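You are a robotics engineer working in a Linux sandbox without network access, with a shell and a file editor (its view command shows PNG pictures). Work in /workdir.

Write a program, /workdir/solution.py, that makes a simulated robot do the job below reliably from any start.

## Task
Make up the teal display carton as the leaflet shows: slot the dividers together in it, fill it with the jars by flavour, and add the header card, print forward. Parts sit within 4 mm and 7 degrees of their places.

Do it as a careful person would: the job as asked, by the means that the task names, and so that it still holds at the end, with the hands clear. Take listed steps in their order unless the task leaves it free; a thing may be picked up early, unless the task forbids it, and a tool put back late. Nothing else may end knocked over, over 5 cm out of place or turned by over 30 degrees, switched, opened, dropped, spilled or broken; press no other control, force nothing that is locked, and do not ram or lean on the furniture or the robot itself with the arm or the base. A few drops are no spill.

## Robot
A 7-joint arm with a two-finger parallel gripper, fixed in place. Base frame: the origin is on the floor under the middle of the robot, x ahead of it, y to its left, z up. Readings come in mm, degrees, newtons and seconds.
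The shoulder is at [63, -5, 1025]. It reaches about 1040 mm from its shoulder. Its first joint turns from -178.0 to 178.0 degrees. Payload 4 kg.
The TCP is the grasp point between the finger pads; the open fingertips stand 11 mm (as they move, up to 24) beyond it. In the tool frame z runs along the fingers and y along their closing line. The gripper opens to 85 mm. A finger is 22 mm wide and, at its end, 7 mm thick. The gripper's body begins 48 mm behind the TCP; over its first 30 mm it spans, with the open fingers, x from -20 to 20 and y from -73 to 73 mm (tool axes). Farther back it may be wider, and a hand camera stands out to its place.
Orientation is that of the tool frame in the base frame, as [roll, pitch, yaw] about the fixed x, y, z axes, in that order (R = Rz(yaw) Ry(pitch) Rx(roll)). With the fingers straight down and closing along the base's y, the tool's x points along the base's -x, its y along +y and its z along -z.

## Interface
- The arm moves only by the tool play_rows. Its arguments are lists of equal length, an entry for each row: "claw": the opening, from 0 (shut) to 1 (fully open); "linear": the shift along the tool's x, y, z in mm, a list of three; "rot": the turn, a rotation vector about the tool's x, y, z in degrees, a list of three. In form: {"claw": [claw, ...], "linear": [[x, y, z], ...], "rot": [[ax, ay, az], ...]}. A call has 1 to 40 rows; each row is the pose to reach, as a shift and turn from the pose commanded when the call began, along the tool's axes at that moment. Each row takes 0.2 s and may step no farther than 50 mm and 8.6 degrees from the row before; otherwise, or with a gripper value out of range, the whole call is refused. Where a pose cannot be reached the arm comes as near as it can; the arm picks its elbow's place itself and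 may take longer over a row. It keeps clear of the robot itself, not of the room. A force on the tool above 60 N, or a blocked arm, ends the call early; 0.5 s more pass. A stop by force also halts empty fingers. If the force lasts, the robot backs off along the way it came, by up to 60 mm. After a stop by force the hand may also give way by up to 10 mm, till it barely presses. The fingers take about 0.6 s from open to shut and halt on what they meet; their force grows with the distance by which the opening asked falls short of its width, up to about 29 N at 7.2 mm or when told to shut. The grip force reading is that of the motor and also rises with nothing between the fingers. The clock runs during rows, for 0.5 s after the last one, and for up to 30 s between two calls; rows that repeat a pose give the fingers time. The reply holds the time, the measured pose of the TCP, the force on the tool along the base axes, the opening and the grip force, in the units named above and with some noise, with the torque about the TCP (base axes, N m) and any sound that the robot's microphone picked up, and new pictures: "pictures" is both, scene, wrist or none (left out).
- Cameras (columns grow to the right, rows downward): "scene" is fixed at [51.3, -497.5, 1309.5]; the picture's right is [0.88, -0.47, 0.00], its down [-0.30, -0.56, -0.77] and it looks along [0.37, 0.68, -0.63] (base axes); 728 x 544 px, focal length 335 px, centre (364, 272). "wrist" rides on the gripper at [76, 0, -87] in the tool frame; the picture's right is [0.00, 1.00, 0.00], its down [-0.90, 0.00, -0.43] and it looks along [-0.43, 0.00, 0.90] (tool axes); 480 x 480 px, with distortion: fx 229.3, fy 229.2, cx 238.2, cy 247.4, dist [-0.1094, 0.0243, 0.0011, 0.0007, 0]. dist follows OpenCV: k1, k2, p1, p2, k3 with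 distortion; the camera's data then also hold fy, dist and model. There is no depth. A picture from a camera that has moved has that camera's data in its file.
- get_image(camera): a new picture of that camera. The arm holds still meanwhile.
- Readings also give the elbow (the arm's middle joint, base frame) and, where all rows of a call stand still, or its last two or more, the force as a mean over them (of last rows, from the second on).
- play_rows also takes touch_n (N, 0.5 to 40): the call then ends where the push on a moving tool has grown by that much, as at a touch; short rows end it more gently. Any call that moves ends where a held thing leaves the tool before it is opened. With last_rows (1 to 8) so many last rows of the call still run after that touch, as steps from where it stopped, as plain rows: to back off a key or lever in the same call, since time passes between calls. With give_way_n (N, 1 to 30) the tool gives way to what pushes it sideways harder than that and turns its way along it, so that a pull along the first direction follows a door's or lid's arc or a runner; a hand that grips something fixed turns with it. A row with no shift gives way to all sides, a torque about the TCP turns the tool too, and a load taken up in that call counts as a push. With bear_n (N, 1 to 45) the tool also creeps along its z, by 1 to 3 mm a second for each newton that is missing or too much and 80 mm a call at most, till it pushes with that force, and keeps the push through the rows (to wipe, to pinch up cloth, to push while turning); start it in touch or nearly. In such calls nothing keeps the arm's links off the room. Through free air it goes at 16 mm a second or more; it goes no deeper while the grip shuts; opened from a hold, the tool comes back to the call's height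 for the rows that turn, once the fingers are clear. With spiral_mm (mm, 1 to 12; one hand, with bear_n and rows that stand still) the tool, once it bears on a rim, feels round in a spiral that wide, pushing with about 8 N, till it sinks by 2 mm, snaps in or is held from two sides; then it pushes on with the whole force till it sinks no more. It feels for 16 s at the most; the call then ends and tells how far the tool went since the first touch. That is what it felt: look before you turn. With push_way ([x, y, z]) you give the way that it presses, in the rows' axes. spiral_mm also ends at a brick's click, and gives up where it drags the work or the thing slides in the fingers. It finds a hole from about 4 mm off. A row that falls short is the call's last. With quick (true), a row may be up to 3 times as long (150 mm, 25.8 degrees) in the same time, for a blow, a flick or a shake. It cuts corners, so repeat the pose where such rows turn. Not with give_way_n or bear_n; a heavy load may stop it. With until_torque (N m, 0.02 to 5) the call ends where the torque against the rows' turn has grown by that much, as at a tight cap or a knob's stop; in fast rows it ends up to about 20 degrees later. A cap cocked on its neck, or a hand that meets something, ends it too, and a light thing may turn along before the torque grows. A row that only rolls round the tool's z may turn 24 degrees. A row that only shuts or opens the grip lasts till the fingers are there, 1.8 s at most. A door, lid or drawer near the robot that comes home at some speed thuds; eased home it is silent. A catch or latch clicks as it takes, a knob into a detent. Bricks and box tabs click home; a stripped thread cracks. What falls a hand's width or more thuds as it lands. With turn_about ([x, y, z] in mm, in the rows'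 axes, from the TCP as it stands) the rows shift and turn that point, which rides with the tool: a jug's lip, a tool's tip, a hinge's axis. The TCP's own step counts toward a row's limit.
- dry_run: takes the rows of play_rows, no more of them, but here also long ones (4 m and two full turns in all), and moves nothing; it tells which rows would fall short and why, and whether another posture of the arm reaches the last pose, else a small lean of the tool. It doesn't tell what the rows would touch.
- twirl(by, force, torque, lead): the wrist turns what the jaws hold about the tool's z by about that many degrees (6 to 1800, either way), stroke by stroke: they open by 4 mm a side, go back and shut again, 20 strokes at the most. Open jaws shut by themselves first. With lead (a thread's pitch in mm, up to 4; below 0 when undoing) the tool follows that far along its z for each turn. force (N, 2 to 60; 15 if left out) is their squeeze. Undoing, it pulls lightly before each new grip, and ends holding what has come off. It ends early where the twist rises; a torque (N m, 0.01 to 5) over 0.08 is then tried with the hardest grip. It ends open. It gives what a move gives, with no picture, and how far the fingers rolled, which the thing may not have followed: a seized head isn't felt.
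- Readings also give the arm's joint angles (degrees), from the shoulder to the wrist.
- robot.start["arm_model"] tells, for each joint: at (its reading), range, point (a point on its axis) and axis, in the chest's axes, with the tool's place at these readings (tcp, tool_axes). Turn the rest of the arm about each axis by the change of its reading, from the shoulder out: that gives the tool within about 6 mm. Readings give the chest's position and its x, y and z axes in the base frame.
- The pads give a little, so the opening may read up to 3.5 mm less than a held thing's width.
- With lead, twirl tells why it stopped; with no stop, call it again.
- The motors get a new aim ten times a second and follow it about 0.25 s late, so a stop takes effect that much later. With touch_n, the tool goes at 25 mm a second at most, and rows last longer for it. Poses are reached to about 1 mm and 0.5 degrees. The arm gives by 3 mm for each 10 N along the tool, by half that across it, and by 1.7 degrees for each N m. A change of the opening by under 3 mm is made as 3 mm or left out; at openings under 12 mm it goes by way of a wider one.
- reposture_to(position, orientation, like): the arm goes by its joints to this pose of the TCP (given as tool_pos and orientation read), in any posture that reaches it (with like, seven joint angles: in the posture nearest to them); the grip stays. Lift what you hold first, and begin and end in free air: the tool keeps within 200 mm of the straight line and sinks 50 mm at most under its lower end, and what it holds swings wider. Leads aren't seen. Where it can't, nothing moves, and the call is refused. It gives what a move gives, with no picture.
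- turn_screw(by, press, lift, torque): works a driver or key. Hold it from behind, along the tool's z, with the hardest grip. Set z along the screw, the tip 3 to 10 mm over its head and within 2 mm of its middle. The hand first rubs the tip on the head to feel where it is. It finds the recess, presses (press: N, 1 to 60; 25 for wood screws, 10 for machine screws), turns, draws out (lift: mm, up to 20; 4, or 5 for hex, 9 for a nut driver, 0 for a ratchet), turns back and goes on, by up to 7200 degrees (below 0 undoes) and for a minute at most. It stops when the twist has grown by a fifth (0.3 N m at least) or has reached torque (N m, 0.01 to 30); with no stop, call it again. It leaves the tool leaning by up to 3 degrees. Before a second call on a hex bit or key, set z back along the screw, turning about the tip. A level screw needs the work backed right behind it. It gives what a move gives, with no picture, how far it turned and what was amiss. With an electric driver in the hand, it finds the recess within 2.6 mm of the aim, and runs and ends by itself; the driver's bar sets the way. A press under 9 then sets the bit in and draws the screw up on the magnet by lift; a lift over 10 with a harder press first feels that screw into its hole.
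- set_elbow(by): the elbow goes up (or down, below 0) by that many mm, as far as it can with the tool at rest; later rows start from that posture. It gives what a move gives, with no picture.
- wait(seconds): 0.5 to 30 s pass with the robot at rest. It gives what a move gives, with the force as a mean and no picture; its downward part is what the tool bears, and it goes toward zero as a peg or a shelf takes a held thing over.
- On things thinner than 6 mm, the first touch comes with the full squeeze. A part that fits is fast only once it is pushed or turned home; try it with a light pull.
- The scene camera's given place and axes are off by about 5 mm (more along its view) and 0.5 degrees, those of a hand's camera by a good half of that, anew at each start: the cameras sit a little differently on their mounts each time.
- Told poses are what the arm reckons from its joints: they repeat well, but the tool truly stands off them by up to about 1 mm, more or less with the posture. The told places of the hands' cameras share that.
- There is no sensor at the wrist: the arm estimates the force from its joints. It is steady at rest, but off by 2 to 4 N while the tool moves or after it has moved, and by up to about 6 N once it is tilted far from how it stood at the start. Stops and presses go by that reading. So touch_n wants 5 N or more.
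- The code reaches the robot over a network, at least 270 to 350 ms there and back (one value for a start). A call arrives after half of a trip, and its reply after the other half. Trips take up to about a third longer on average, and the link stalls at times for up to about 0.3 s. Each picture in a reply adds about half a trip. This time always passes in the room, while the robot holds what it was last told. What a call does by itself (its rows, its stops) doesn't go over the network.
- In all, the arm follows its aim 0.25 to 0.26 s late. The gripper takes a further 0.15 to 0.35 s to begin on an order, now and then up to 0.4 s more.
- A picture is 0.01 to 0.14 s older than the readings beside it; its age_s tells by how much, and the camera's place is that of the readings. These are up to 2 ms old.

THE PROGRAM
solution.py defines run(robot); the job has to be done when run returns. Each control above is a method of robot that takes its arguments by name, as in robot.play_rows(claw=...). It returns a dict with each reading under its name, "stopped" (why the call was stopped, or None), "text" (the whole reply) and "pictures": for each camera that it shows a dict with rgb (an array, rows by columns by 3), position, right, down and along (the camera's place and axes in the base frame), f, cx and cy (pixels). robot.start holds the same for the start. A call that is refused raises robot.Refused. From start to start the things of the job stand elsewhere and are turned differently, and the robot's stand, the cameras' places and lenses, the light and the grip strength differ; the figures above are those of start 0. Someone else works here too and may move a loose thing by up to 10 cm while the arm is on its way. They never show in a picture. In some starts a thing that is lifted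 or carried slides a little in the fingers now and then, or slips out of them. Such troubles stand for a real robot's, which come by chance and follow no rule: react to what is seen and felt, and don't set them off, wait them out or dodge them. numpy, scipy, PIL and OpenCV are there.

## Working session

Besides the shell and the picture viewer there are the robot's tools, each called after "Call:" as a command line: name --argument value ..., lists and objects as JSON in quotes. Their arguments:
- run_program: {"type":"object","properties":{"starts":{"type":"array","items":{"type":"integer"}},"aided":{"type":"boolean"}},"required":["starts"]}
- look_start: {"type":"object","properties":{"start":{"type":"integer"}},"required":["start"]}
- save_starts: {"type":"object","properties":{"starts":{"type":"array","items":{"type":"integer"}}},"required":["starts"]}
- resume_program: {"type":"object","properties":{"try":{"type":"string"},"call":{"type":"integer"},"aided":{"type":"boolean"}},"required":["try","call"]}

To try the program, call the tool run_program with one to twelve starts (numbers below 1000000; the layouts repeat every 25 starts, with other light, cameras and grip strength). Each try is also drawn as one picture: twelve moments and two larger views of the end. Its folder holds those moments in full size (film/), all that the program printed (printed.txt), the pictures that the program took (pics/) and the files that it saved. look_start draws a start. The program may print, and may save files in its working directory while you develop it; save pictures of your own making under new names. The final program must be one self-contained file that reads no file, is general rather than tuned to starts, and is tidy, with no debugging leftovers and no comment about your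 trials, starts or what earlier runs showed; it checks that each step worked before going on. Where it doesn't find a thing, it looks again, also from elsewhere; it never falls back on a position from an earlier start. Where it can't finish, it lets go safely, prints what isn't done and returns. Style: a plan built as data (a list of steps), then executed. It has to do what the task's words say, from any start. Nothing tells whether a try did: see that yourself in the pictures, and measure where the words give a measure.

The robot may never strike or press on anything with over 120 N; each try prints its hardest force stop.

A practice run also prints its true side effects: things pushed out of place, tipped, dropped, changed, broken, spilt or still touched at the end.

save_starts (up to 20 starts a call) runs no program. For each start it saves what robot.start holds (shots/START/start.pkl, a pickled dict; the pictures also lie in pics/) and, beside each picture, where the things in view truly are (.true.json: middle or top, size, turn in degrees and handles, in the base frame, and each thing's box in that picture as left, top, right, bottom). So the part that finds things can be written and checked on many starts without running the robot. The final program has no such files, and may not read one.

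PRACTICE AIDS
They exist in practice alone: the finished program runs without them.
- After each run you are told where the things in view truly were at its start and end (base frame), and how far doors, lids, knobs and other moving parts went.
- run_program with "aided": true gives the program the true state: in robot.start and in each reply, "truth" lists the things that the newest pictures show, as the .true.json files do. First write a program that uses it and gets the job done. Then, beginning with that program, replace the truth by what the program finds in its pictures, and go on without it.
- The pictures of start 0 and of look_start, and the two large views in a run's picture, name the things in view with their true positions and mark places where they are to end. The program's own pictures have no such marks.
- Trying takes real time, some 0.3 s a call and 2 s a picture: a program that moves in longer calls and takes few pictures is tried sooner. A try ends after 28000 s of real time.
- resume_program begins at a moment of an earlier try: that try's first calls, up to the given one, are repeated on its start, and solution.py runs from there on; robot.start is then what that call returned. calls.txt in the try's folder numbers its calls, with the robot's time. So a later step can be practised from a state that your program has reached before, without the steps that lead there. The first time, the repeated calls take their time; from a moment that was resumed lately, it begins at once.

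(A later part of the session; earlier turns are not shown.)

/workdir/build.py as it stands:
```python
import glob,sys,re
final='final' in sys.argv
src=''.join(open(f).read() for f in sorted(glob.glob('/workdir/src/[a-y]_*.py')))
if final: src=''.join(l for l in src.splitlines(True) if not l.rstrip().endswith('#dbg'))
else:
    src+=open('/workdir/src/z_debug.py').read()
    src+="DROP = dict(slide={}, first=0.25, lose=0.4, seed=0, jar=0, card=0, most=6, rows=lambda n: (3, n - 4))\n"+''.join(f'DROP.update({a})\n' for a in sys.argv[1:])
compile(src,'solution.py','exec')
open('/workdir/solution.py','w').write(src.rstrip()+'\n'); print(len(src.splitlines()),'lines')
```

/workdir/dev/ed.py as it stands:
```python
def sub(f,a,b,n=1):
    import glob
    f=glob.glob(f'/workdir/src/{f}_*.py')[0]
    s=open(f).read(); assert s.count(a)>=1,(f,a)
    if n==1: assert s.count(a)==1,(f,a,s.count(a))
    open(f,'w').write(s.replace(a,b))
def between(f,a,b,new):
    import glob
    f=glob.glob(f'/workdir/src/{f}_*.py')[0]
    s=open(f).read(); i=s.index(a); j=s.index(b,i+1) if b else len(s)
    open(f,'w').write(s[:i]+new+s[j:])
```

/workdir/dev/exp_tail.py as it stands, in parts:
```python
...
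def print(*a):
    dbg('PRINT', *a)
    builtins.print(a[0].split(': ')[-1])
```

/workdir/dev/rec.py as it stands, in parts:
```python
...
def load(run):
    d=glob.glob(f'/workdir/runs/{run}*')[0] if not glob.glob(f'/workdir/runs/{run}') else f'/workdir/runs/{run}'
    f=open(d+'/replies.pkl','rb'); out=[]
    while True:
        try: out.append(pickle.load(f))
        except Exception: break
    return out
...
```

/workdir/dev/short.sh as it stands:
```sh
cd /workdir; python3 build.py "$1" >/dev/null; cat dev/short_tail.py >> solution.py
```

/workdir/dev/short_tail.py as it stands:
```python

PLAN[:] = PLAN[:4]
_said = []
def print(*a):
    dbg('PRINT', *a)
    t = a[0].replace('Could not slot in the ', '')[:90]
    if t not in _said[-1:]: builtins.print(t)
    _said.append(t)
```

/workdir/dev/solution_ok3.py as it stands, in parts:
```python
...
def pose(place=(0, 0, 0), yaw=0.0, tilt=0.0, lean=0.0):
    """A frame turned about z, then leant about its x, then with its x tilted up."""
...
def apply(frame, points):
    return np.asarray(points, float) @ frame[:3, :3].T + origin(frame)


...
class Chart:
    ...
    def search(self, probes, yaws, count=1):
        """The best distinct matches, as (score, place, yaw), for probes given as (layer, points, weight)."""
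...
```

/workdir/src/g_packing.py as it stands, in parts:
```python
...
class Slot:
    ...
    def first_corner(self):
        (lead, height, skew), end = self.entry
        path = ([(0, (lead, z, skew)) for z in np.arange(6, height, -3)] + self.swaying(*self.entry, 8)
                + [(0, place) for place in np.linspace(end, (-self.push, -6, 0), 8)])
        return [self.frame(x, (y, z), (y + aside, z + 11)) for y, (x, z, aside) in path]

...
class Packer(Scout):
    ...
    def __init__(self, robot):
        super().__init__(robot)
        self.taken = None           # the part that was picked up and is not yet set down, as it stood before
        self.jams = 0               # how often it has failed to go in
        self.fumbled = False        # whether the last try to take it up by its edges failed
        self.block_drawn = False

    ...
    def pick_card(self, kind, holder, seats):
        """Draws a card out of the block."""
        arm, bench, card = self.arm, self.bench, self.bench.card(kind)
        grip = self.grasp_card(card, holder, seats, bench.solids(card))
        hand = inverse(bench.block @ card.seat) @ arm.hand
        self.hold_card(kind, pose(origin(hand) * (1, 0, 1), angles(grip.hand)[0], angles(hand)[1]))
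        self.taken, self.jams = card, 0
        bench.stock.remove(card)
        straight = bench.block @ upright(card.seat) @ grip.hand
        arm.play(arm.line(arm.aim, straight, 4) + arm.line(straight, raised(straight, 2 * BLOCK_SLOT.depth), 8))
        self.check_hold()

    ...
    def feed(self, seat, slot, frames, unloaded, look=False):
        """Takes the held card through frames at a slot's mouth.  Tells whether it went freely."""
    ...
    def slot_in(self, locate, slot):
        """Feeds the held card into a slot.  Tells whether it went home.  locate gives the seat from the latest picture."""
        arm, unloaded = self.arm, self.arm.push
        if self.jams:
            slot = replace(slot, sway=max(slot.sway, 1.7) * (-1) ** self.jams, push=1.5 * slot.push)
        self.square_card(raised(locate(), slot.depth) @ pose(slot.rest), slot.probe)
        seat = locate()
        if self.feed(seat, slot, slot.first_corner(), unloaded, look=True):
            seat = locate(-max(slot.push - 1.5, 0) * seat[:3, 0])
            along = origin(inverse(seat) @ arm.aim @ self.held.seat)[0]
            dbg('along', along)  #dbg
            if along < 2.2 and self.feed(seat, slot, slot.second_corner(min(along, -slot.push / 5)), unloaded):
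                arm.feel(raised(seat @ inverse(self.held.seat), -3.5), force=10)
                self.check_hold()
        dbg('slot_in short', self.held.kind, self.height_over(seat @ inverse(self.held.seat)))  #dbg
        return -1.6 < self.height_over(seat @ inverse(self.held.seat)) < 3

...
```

View /workdir/dev/m.png

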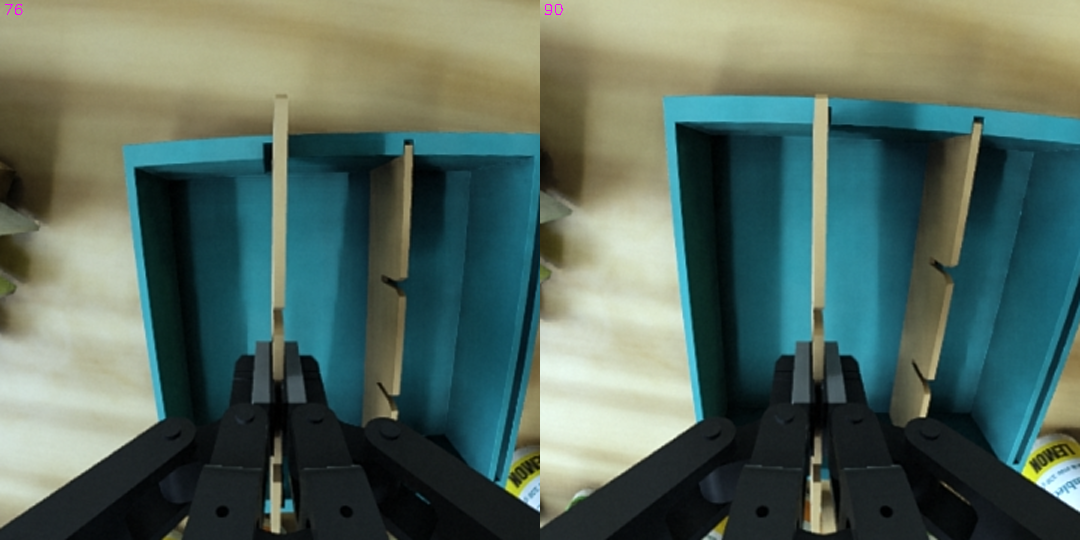

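```bash
cd /workdir/dev && python3 - <<'E'
from ed import *
sub('g','''        self.fumbled = False        # whether''','''        self.misses = 0             # and how often its first corner has passed by the groove
        self.fumbled = False        # whether''')
sub('g','self.taken, self.jams = card, 0','self.taken, self.jams, self.misses = card, 0, 0')
sub('g','''        seat = locate()
        if self.feed(seat, slot, slot.first_corner(), unloaded, look=True):''','''        seat, aside = locate(), pose(Y * (0, 1.5, -1.5)[self.misses // 2 % 3])
        if self.feed(seat @ aside, slot, slot.first_corner(), unloaded, look=True):''')
sub('g','''            if along < 2.2 and self.feed(seat''','''            if along > 2.2:
                self.misses += 1
            elif self.feed(seat''')
E
cd .. && python3 - <<'E'
import glob,re
for f in sorted(glob.glob('runs/*/log.txt')):
    L=open(f).read().split('\n')
    for i,l in enumerate(L):
        if l.startswith('PRINT') and re.search('jar has slipped',l):
            if any('INJECT' in x for x in L[max(0,i-15):i]): continue
            calls=[x for x in L[max(0,i-14):i] if x.startswith('  #')][-2:]
            P=[[float(v) for v in re.search(r'\[(.*?)\]',c).group(1).split()] for c in calls]
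            nxt=[]
            for x in L[i+1:]:
                if x.startswith('====='): break
                if x.startswith(('sight_stray',)): nxt.append(x)
            print(f[5:17],'dz',round(P[1][2]-P[0][2]),'dxy',round(((P[1][0]-P[0][0])**2+(P[1][1]-P[0][1])**2)**.5),'stray' if nxt else 'upright',end=' | ')
E
grep -l "jar has slipped" runs/*/printed.txt | wc -l
```

```text
013_start0/l dz 60 dxy 116 upright | 013_start1/l dz 104 dxy 0 upright | 014_start11/ dz 100 dxy 157 upright | 014_start2/l dz 104 dxy 0 upright | 014_start5/l dz 78 dxy 19 upright | 017_start17/ dz 107 dxy 77 upright | 017_start18/ dz 107 dxy 0 upright | 017_start18/ dz 108 dxy 153 upright | 017_start20/ dz 99 dxy 1 upright | 017_start20/ dz 106 dxy 0 upright | 017_start22/ dz 106 dxy 1 upright | 018_start104 dz 104 dxy 1 upright | 019_start111 dz 107 dxy 58 stray | 019_start111 dz 105 dxy 1 stray | 019_start111 dz 109 dxy 270 stray | 027_start202 dz 114 dxy 1 upright | 027_start207 dz 132 dxy 13 stray | 027_start207 dz 118 dxy 1 stray | 027_start207 dz -37 dxy 0 stray | 027_start207 dz 131 dxy 1 upright | 027_start207 dz 132 dxy 48 stray | 033_start404 dz 131 dxy 0 stray | 033_start404 dz -37 dxy 1 upright | 036_start614 dz 124 dxy 1 stray | 036_start614 dz 131 dxy 65 upright | 036_start620 dz 98 dxy 0 upright | 036_start620 dz 130 dxy 1 upright | 036_start628 dz 111 dxy 1 upright | 037_start111 dz 112 dxy 1 stray | 037_start20/ dz 92 dxy 0 upright | 037_start207 dz 128 dxy 0 upright | 042_start202 dz 104 dxy 1 upright | 042_start202 dz 131 dxy 13 upright | 042_start202 dz 131 dxy 47 stray | 042_start404 dz 116 dxy 39 stray | 043_start207 dz 109 dxy 1 upright | 043_start207 dz 118 dxy 0 upright | 043_start704 dz 116 dxy 0 upright | 043_start704 dz 100 dxy 0 upright | 043_start706 dz 111 dxy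 1 upright | 045_start703 dz 124 dxy 1 upright | 045_start704 dz 131 dxy 4 upright | 045_start711 dz 132 dxy 56 upright | 045_start718 dz 125 dxy 1 upright | 045_start719 dz 116 dxy 1 upright | 045_start720 dz 114 dxy 0 upright | 045_start720 dz 124 dxy 1 upright | 059_start746 dz 132 dxy 32 stray | 059_start746 dz 104 dxy 0 stray | 059_start746 dz 100 dxy 0 stray | 060_start756 dz 119 dxy 0 upright | 060_start756 dz 133 dxy 1 stray | 48
```

```bash
cd /workdir/dev && python3 - <<'E'
import rec,glob,numpy as np
from scipy.spatial.transform import Rotation as R
H=[]
for d in sorted(glob.glob('/workdir/runs/059*')):
    L=rec.load(d.split('/')[-1]); h=[]
    for (n0,k0,r0),(n,k,r) in zip(L,L[1:]):
        if n=='play_rows' and 'opening' in r0 and 45<r0['opening']<53 and k['claw'][0]==0 and len(k['claw'])>10 and 'touch_n' not in k and r0['tool_pos'][2]<830:
            h.append(int(R.from_euler('xyz',r0['orientation'],degrees=True).apply(np.array(k['linear']))[:,2].max()))
    print(d[-3:],h)
E
```

```text
743 [116, 130, 131, 131, 131, 130, 131, 131, 131]
744 [116, 131, 132, 131, 131, 130, 131, 131, 131]
745 [116, 130, 132, 131, 131, 131, 131, 130, 131]
746 [163, 131, 131, 130, 130, 192, 115, 132, 131, 131, 131, 131, 131]
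747 [116, 131, 130, 131, 131, 130, 131, 131, 131]
748 [116, 131, 131, 131, 131, 130, 130, 131, 130]
749 [116, 132, 130, 131, 131, 131, 131, 131, 131]
750 [116, 131, 131, 131, 131, 131, 131, 131, 131]
751 [191, 131, 131, 131, 131, 131, 131, 131, 131]
752 [116, 131, 132, 131, 131, 131, 131, 131, 131]
753 [116, 131, 130, 131, 131, 131, 131, 131, 130]
754 [116, 131, 132, 131, 131, 131, 131, 131, 131]
```

```bash
cd /workdir && sh dev/short.sh "once={0:1,1:1},rows=lambda n:(1,6)"
```

```text
(no output)
```

Call:
run_program --starts '[781,782,783,785,786,788]' --aided true

```text
start 781: the program ran to its end; ended at 324 s after 67 calls; force stops 0; side effects: none; picture: runs/066_start781/film.png
truly, at the start (base frame, mm): display carton middle [607.0, -184.0, 767.0], turned 56.0 degrees; brown divider strip middle [700.0, 26.0, 771.0], turned -107.0 degrees; white divider strip middle [779.0, 3.0, 771.0], turned -107.0 degrees; brown divider strip middle [740.0, 14.0, 771.0], turned -107.0 degrees; white divider strip middle [818.0, -9.0, 771.0], turned -107.0 degrees; header card middle [856.0, -20.0, 821.0], turned -107.0 degrees; orange trial jar middle [707.0, 184.0, 782.0], turned 41.0 degrees; orange trial jar middle [466.0, -27.0, 782.0], turned -58.0 degrees; orange trial jar middle [422.0, -274.0, 782.0], turned 173.0 degrees; lemon trial jar middle [514.0, 38.0, 782.0], turned -142.0 degrees; lemon trial jar middle [295.0, -220.0, 782.0], turned 66.0 degrees; lemon trial jar middle [504.0, -349.0, 782.0], turned -147.0 degrees; guava trial jar middle [592.0, 104.0, 782.0], turned 103.0 degrees; guava trial jar middle [437.0, -119.0, 782.0], turned -57.0 degrees; guava trial jar middle [336.0, -153.0, 782.0], turned -35.0 degrees
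truly, at the end (base frame, mm): display carton middle [607.0, -184.0, 767.0], turned 56.0 degrees; brown divider strip middle [642.0, -192.0, 776.0], turned 163.0 degrees; white divider strip middle [780.0, 2.0, 771.0], turned -106.0 degrees; brown divider strip middle [740.0, 14.0, 771.0], turned -106.0 degrees; white divider strip middle [819.0, -9.0, 771.0], turned -106.0 degrees; header card middle [856.0, -20.0, 821.0], turned -106.0 degrees; orange trial jar middle [707.0, 184.0, 782.0], turned 41.0 degrees; orange trial jar middle [466.0, -27.0, 782.0], turned -58.0 degrees; orange trial jar middle [422.0, -274.0, 782.0], turned 173.0 degrees; lemon trial jar middle [514.0, 38.0, 782.0], turned -142.0 degrees; lemon trial jar middle [295.0, -220.0, 782.0], turned 66.0 degrees; lemon trial jar middle [504.0, -349.0, 782.0], turned -147.0 degrees; guava trial jar middle [592.0, 104.0, 782.0], turned 103.0 degrees; guava trial jar middle [437.0, -119.0, 782.0], turned -57.0 degrees; guava trial jar middle [336.0, -153.0, 782.0], turned -35.0 degrees; drink mix display leaflet middle [859.0, -259.0, 873.0], turned -138.0 degrees
back brown divider: the brown card has slipped out of the fingers
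back brown divider: there is no room to turn the brown card up
Not done: slot in the back brown divider; slot in the front brown divider

start 782: the program ran to its end; ended at 781 s after 155 calls; force stops 0; side effects: none; picture: runs/066_start782/film.png
truly, at the start (base frame, mm): display carton middle [716.0, -69.0, 767.0], turned 179.0 degrees; brown divider strip middle [619.0, 152.0, 771.0], turned -91.0 degrees; white divider strip middle [701.0, 151.0, 771.0], turned -91.0 degrees; brown divider strip middle [660.0, 152.0, 771.0], turned -91.0 degrees; white divider strip middle [742.0, 151.0, 771.0], turned -91.0 degrees; header card middle [781.0, 150.0, 821.0], turned -91.0 degrees; orange trial jar middle [592.0, 331.0, 782.0], turned 126.0 degrees; orange trial jar middle [505.0, -43.0, 782.0], turned 93.0 degrees; orange trial jar middle [630.0, -210.0, 782.0], turned 15.0 degrees; lemon trial jar middle [507.0, 45.0, 782.0], turned -23.0 degrees; lemon trial jar middle [527.0, -241.0, 782.0], turned 102.0 degrees; lemon trial jar middle [760.0, -222.0, 782.0], turned 10.0 degrees; guava trial jar middle [549.0, 161.0, 782.0], turned 13.0 degrees; guava trial jar middle [452.0, -116.0, 782.0], turned 105.0 degrees; guava trial jar middle [443.0, -208.0, 782.0], turned 176.0 degrees; wing nut middle [560.0, 470.0, 749.0], turned -70.0 degrees
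truly, at the end (base frame, mm): display carton middle [706.0, -69.0, 767.0], turned -179.0 degrees; brown divider strip middle [707.0, -94.0, 769.0], turned -180.0 degrees; white divider strip middle [708.0, 152.0, 771.0], turned -92.0 degrees; brown divider strip middle [707.0, -37.0, 769.0], turned -179.0 degrees; white divider strip middle [749.0, 150.0, 771.0], turned -93.0 degrees; header card middle [786.0, 149.0, 821.0], turned -93.0 degrees; orange trial jar middle [592.0, 331.0, 782.0], turned 126.0 degrees; orange trial jar middle [505.0, -43.0, 782.0], turned 93.0 degrees; orange trial jar middle [630.0, -210.0, 782.0], turned 15.0 degrees; lemon trial jar middle [507.0, 45.0, 782.0], turned -23.0 degrees; lemon trial jar middle [527.0, -241.0, 782.0], turned 102.0 degrees; lemon trial jar middle [760.0, -222.0, 782.0], turned 10.0 degrees; guava trial jar middle [549.0, 161.0, 782.0], turned 13.0 degrees; guava trial jar middle [452.0, -116.0, 782.0], turned 105.0 degrees; guava trial jar middle [443.0, -208.0, 782.0], turned 176.0 degrees; drink mix display leaflet middle [961.0, -68.0, 873.0], turned -86.0 degrees
back brown divider: the brown card has slipped out of the fingers
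front brown divider: the brown card has slipped out of the fingers
front brown divider: the fingers did not shut on the brown card
front brown divider: the fallen brown card had to be shoved free
The display is made up.

start 783: the program ran to its end; ended at 322 s after 69 calls; force stops 0; side effects: none; picture: runs/066_start783/film.png
truly, at the start (base frame, mm): display carton middle [446.0, 536.0, 767.0], turned -33.0 degrees; brown divider strip middle [204.0, 643.0, 771.0], turned -56.0 degrees; white divider strip middle [272.0, 688.0, 771.0], turned -56.0 degrees; brown divider strip middle [238.0, 665.0, 771.0], turned -56.0 degrees; white divider strip middle [306.0, 711.0, 771.0], turned -56.0 degrees; header card middle [339.0, 732.0, 821.0], turned -56.0 degrees; orange trial jar middle [69.0, 676.0, 782.0], turned -24.0 degrees; orange trial jar middle [290.0, 380.0, 782.0], turned 30.0 degrees; orange trial jar middle [565.0, 356.0, 782.0], turned 45.0 degrees; lemon trial jar middle [222.0, 432.0, 782.0], turned 43.0 degrees; lemon trial jar middle [483.0, 311.0, 782.0], turned 13.0 degrees; lemon trial jar middle [621.0, 444.0, 782.0], turned -5.0 degrees; guava trial jar middle [162.0, 562.0, 782.0], turned 25.0 degrees; guava trial jar middle [385.0, 291.0, 782.0], turned 51.0 degrees; guava trial jar middle [440.0, 210.0, 782.0], turned 157.0 degrees; slotted block middle [274.0, 690.0, 751.0], turned -56.0 degrees
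truly, at the end (base frame, mm): display carton middle [446.0, 536.0, 767.0], turned -33.0 degrees; brown divider strip middle [428.0, 509.0, 776.0], turned -126.0 degrees; white divider strip middle [272.0, 688.0, 771.0], turned -56.0 degrees; brown divider strip middle [238.0, 665.0, 771.0], turned -56.0 degrees; white divider strip middle [306.0, 711.0, 771.0], turned -56.0 degrees; header card middle [339.0, 732.0, 821.0], turned -56.0 degrees; orange trial jar middle [69.0, 676.0, 782.0], turned -24.0 degrees; orange trial jar middle [290.0, 380.0, 782.0], turned 30.0 degrees; orange trial jar middle [565.0, 356.0, 782.0], turned 45.0 degrees; lemon trial jar middle [222.0, 432.0, 782.0], turned 43.0 degrees; lemon trial jar middle [483.0, 311.0, 782.0], turned 13.0 degrees; lemon trial jar middle [621.0, 444.0, 782.0], turned -5.0 degrees; guava trial jar middle [162.0, 562.0, 782.0], turned 25.0 degrees; guava trial jar middle [385.0, 291.0, 782.0], turned 51.0 degrees; guava trial jar middle [440.0, 210.0, 782.0], turned 157.0 degrees; drink mix display leaflet middle [618.0, 718.0, 873.0], turned -49.0 degrees
back brown divider: the brown card has slipped out of the fingers
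back brown divider: the hand did not get where it should
Not done: slot in the back brown divider; slot in the front brown divider

start 785: the program ran to its end; ended at 818 s after 168 calls; force stops 0; side effects: none; picture: runs/066_start785/film.png
truly, at the start (base frame, mm): display carton middle [604.0, -209.0, 767.0], turned 142.0 degrees; brown divider strip middle [764.0, 81.0, 771.0], turned -160.0 degrees; white divider strip middle [791.0, 3.0, 771.0], turned -160.0 degrees; brown divider strip middle [777.0, 42.0, 771.0], turned -160.0 degrees; white divider strip middle [805.0, -35.0, 771.0], turned -160.0 degrees; header card middle [818.0, -72.0, 821.0], turned -160.0 degrees; orange trial jar middle [619.0, 161.0, 782.0], turned -122.0 degrees; orange trial jar middle [483.0, -50.0, 782.0], turned 53.0 degrees; orange trial jar middle [475.0, -348.0, 782.0], turned 113.0 degrees; lemon trial jar middle [517.0, 14.0, 782.0], turned -42.0 degrees; lemon trial jar middle [403.0, -242.0, 782.0], turned 179.0 degrees; lemon trial jar middle [579.0, -393.0, 782.0], turned 137.0 degrees; guava trial jar middle [575.0, 84.0, 782.0], turned -36.0 degrees; guava trial jar middle [409.0, -114.0, 782.0], turned -52.0 degrees; guava trial jar middle [323.0, -130.0, 782.0], turned 139.0 degrees
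truly, at the end (base frame, mm): display carton middle [600.0, -204.0, 767.0], turned 142.0 degrees; brown divider strip middle [585.0, -223.0, 769.0], turned 142.0 degrees; white divider strip middle [791.0, 3.0, 771.0], turned -160.0 degrees; brown divider strip middle [620.0, -178.0, 769.0], turned -38.0 degrees; white divider strip middle [805.0, -35.0, 771.0], turned -160.0 degrees; header card middle [818.0, -71.0, 821.0], turned -160.0 degrees; orange trial jar middle [619.0, 161.0, 782.0], turned -122.0 degrees; orange trial jar middle [483.0, -50.0, 782.0], turned 53.0 degrees; orange trial jar middle [475.0, -348.0, 782.0], turned 113.0 degrees; lemon trial jar middle [517.0, 14.0, 782.0], turned -42.0 degrees; lemon trial jar middle [403.0, -242.0, 782.0], turned 179.0 degrees; lemon trial jar middle [579.0, -393.0, 782.0], turned 137.0 degrees; guava trial jar middle [575.0, 84.0, 782.0], turned -36.0 degrees; guava trial jar middle [409.0, -114.0, 782.0], turned -52.0 degrees; guava trial jar middle [323.0, -130.0, 782.0], turned 139.0 degrees; drink mix display leaflet middle [875.0, -309.0, 873.0], turned -130.0 degrees
back brown divider: the brown card has slipped out of the fingers
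back brown divider: the brown card did not go in
front brown divider: the brown card has slipped out of the fingers
The display is made up.

start 786: the program ran to its end; ended at 720 s after 135 calls; force stops 0; side effects: none; picture: runs/066_start786/film.png
truly, at the start (base frame, mm): display carton middle [609.0, -184.0, 767.0], turned -138.0 degrees; brown divider strip middle [734.0, 3.0, 771.0], turned -144.0 degrees; white divider strip middle [782.0, -64.0, 771.0], turned -144.0 degrees; brown divider strip middle [758.0, -30.0, 771.0], turned -144.0 degrees; white divider strip middle [806.0, -97.0, 771.0], turned -144.0 degrees; header card middle [829.0, -129.0, 821.0], turned -144.0 degrees; orange trial jar middle [759.0, 116.0, 782.0], turned -62.0 degrees; orange trial jar middle [488.0, -42.0, 782.0], turned -50.0 degrees; orange trial jar middle [456.0, -329.0, 782.0], turned -43.0 degrees; lemon trial jar middle [526.0, 37.0, 782.0], turned -32.0 degrees; lemon trial jar middle [394.0, -281.0, 782.0], turned -67.0 degrees; lemon trial jar middle [535.0, -393.0, 782.0], turned 2.0 degrees; guava trial jar middle [637.0, 43.0, 782.0], turned -22.0 degrees; guava trial jar middle [350.0, -96.0, 782.0], turned -156.0 degrees; guava trial jar middle [306.0, -231.0, 782.0], turned 169.0 degrees
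truly, at the end (base frame, mm): display carton middle [611.0, -189.0, 767.0], turned -138.0 degrees; brown divider strip middle [628.0, -206.0, 769.0], turned -138.0 degrees; white divider strip middle [783.0, -64.0, 771.0], turned -144.0 degrees; brown divider strip middle [589.0, -165.0, 769.0], turned -138.0 degrees; white divider strip middle [807.0, -98.0, 771.0], turned -144.0 degrees; header card middle [828.0, -128.0, 821.0], turned -144.0 degrees; orange trial jar middle [759.0, 116.0, 782.0], turned -62.0 degrees; orange trial jar middle [488.0, -42.0, 782.0], turned -50.0 degrees; orange trial jar middle [456.0, -329.0, 782.0], turned -43.0 degrees; lemon trial jar middle [526.0, 37.0, 782.0], turned -32.0 degrees; lemon trial jar middle [394.0, -281.0, 782.0], turned -67.0 degrees; lemon trial jar middle [535.0, -393.0, 782.0], turned 2.0 degrees; guava trial jar middle [637.0, 43.0, 782.0], turned -22.0 degrees; guava trial jar middle [350.0, -96.0, 782.0], turned -156.0 degrees; guava trial jar middle [306.0, -231.0, 782.0], turned 169.0 degrees; slotted block middle [785.0, -67.0, 751.0], turned -144.0 degrees
back brown divider: the brown card has slipped out of the fingers
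front brown divider: the brown card has slipped out of the fingers
The display is made up.

start 788: the program ran to its end; ended at 469 s after 112 calls; force stops 0; side effects: none; picture: runs/066_start788/film.png
truly, at the start (base frame, mm): display carton middle [673.0, -154.0, 767.0], turned -135.0 degrees; brown divider strip middle [757.0, 122.0, 771.0], turned -159.0 degrees; white divider strip middle [787.0, 46.0, 771.0], turned -159.0 degrees; brown divider strip middle [772.0, 84.0, 771.0], turned -159.0 degrees; white divider strip middle [802.0, 8.0, 771.0], turned -159.0 degrees; header card middle [816.0, -29.0, 821.0], turned -159.0 degrees; orange trial jar middle [748.0, 240.0, 782.0], turned -135.0 degrees; orange trial jar middle [531.0, -25.0, 782.0], turned -56.0 degrees; orange trial jar middle [488.0, -273.0, 782.0], turned 171.0 degrees; lemon trial jar middle [574.0, 41.0, 782.0], turned 24.0 degrees; lemon trial jar middle [409.0, -195.0, 782.0], turned -77.0 degrees; lemon trial jar middle [596.0, -301.0, 782.0], turned -5.0 degrees; guava trial jar middle [626.0, 151.0, 782.0], turned -126.0 degrees; guava trial jar middle [460.0, -134.0, 782.0], turned -43.0 degrees; guava trial jar middle [353.0, -121.0, 782.0], turned -64.0 degrees; drink mix display leaflet middle [812.0, -360.0, 873.0], turned -143.0 degrees
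truly, at the end (base frame, mm): display carton middle [669.0, -157.0, 767.0], turned -136.0 degrees; brown divider strip middle [748.0, 151.0, 755.0], turned -159.0 degrees; white divider strip middle [787.0, 46.0, 771.0], turned -159.0 degrees; brown divider strip middle [686.0, -175.0, 769.0], turned -136.0 degrees; white divider strip middle [802.0, 8.0, 771.0], turned -159.0 degrees; header card middle [816.0, -28.0, 821.0], turned -159.0 degrees; orange trial jar middle [748.0, 240.0, 782.0], turned -135.0 degrees; orange trial jar middle [531.0, -25.0, 782.0], turned -56.0 degrees; orange trial jar middle [488.0, -273.0, 782.0], turned 171.0 degrees; lemon trial jar middle [574.0, 41.0, 782.0], turned 24.0 degrees; lemon trial jar middle [409.0, -195.0, 782.0], turned -77.0 degrees; lemon trial jar middle [596.0, -301.0, 782.0], turned -5.0 degrees; guava trial jar middle [626.0, 151.0, 782.0], turned -126.0 degrees; guava trial jar middle [460.0, -134.0, 782.0], turned -43.0 degrees; guava trial jar middle [353.0, -121.0, 782.0], turned -64.0 degrees; slotted block middle [788.0, 44.0, 751.0], turned -159.0 degrees
back brown divider: the brown card has slipped out of the fingers
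front brown divider: the brown card is not where it was
Not done: slot in the front brown divider
```

```bash
cd /workdir && for s in 781 783; do echo == $s; awk '/slipped/{f=1} f' runs/066_start$s/log.txt | grep -A400 "^edges" | grep -v "miss \[-\?0\.\|TRUE [^b]" | head -19 | sed 's/ divider strip//; s/^ *//' | cut -c1-175; done; echo == 788; grep "INJECT\|seek_card\|sight_block\|TRUE brown\|PRINT\|note_block" runs/066_start788/log.txt | sed 's/ divider strip//; s/^ *//' | cut -c1-150 | sed -n 6,20p
```

```text
== 781
edges 4.24 [-37.38 -11.71 20.74] <653.7 -36.7 768.0|81.4 0.1 -10.8> 48.01
#38 play_ 11  t202 [645.4 -35.6 812.4] F [-2.3 -1.8 0.6] op 55.90 q [-10 45 -12 87 16 39 72]  
#39 play_ 13 T t205 [654.8 -36.9 765.2] F [-1.2 -1.2 5.1] op 55.90 q [-10 51 -11 86 17 34 71]  
miss [-0 -0.55 2] [0.05 0.04 0.15]
#40 play_ 2  t207 [653.9 -36.5 765.9] F [-4.7 -0.4 6.9] op 46.80 q [-10 51 -12 86 17 35 72]  
TRUE brown (662.0, 0.0, 755.0) -99.00 124
edge grip <0.3 0.3 -2.1|0.2 0.2 0.3> 46.80
#41 play_ 8  t210 [654.7 -37.6 835.3] F [-2.2 -0.3 -1.5] op 46.80 q [-11 44 -14 84 16 43 73]  
TRUE brown (663.0, -1.0, 824.0) -99.00 124
PRINT Could not slot in the back brown divider: there is no room to turn the brown card up
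#42 play_ 24 P t216 [459.8 -71.8 1089.1] F [-0.4 -0.6 0.5] op 46.80 q [-10 -5 -16 114 29 47 -56]  
TRUE brown (490.0, -94.0, 1101.0) 144.00 108
fit_carton [2.85 -9.79 0 -2.87] [7] [182]
note_carton <616.1 -186.4 740.2|53.8 -0.0 0.0> 0.04
#43 play_ 11 P t220 [442.3 137.6 1089.2] F [-2.9 -0.5 0.3] op 46.80 q [3 -6 -30 114 26 46 -53]  
TRUE brown (480.0, 134.0, 1101.0) 174.00 108
fit_carton [0.57 -3.08 -0 0.02] [171] [192]
fit_carton [-1.06 -0.6 -0 0.72] [171] [192]
note_carton <609.2 -184.7 740.2|56.7 -0.0 0.0> 0.89
== 783
edges 2.44 [37.38 -20.84 25] <175.7 625.5 778.0|114.9 3.6 -24.2> 50.00
#40 play_ 7  t233 [76.6 554.3 1069.6] F [-2.1 2.9 0.6] op 58.50 q [81 42 -58 73 -108 -102 64]  
#41 play_ 11  t236 [71.9 399.9 1090.5] F [0.1 3 -0.2] op 58.50 q [41 44 -100 83 -135 -102 135]  
#42 play_ 12  t239 [160.7 614.6 818.6] F [0.5 1.2 -0.2] op 58.50 q [58 71 -73 83 -88 -82 156]  
#43 play_ 13 T t243 [178.2 625.9 773.6] F [-1.1 0.2 -0.3] op 58.50 q [58 75 -69 81 -85 -78 156]  
miss [-1.01 -0.44 0.09] [0.11 0.08 0.06]
#44 play_ 2  t244 [178 625.9 773.8] F [-1.2 0.2 -0.1] op 50.00 q [58 75 -69 81 -85 -78 156]  
TRUE brown (199.0, 597.0, 757.0) -64.00 116
edge grip <-0.9 -0.4 -4.7|0.1 -0.1 0.1> 50.00
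#45 play_ 8  t247 [177.7 626.4 845.3] F [-2.1 1 0.9] op 50.00 q [58 69 -74 79 -90 -84 161]  
TRUE brown (199.0, 598.0, 829.0) -64.00 116
bridge <-53.0 53.0 56.0|-135.0 -0.0 -90.0>
#46 play_ 19  t250 [202.6 605.4 888.7] F [-1.5 1.4 1.7] op 50.00 q [49 69 -85 82 -90 -86 175]  
TRUE brown (228.0, 580.0, 872.0) -54.00 113
miss [187.55 -71.8 35.59] [-20.42 9.48 -65.76]
PRINT Could not slot in the back brown divider: the hand did not get where it should
#47 play_ 20 P t251 [202.9 604.3 893.2] F [-1.3 1.4 1.6] op 50.00 q [49 69 -86 82 -90 -88 175]  
TRUE brown (228.0, 579.0, 877.0) -54.00 113
miss [-83.22 186.16 -181.15] [12.49 9.18 87.32]
== 788
TRUE brown (757.0, 123.0, 771.0) -159.00 0
TRUE brown (757.0, 123.0, 804.0) -159.00 0
INJECT 2 26
TRUE brown (748.0, 151.0, 755.0) -159.00 122
PRINT Could not slot in the back brown divider: the brown card has slipped out of the fingers
note_block <787.3 47.3 739.8|-158.9 -0.0 0.0> 0 0.86 0.84 0.60
seek_card 0.69 <2.7 -40.6 6.8|0.3 0.0 0.9> <770.1 84.5 771.6|-158.6 0.0 0.9>
sight_block <784.9 46.6 739.8|-158.9 -0.0 0.0> moved <2.5 -0.3 0.0|0.0 -0.0 0.0> [0.73 1 1 0.87 0.58] [-0.04 0.05 0.03 0.39 2.71] [-0.17 -0.19 -0.16 1
sight_block <785.6 46.8 739.8|-159.0 -0.0 0.0> moved <-0.7 0.1 0.0|-0.1 -0.0 0.0> [0.79 0.92 0.96 0.8 0.68] [0.21 -0.14 -0.08 0.84 2.68] [0.02 -0.19 -
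TRUE brown (771.0, 85.0, 803.0) -159.00 0
TRUE brown (691.0, -170.0, 851.0) -136.00 0
TRUE brown (694.0, -174.0, 819.0) -136.00 0
TRUE brown (693.0, -174.0, 827.0) -136.00 0
TRUE brown (683.0, -161.0, 817.0) -128.00 4
TRUE brown (680.0, -166.0, 817.0) -128.00 4
```

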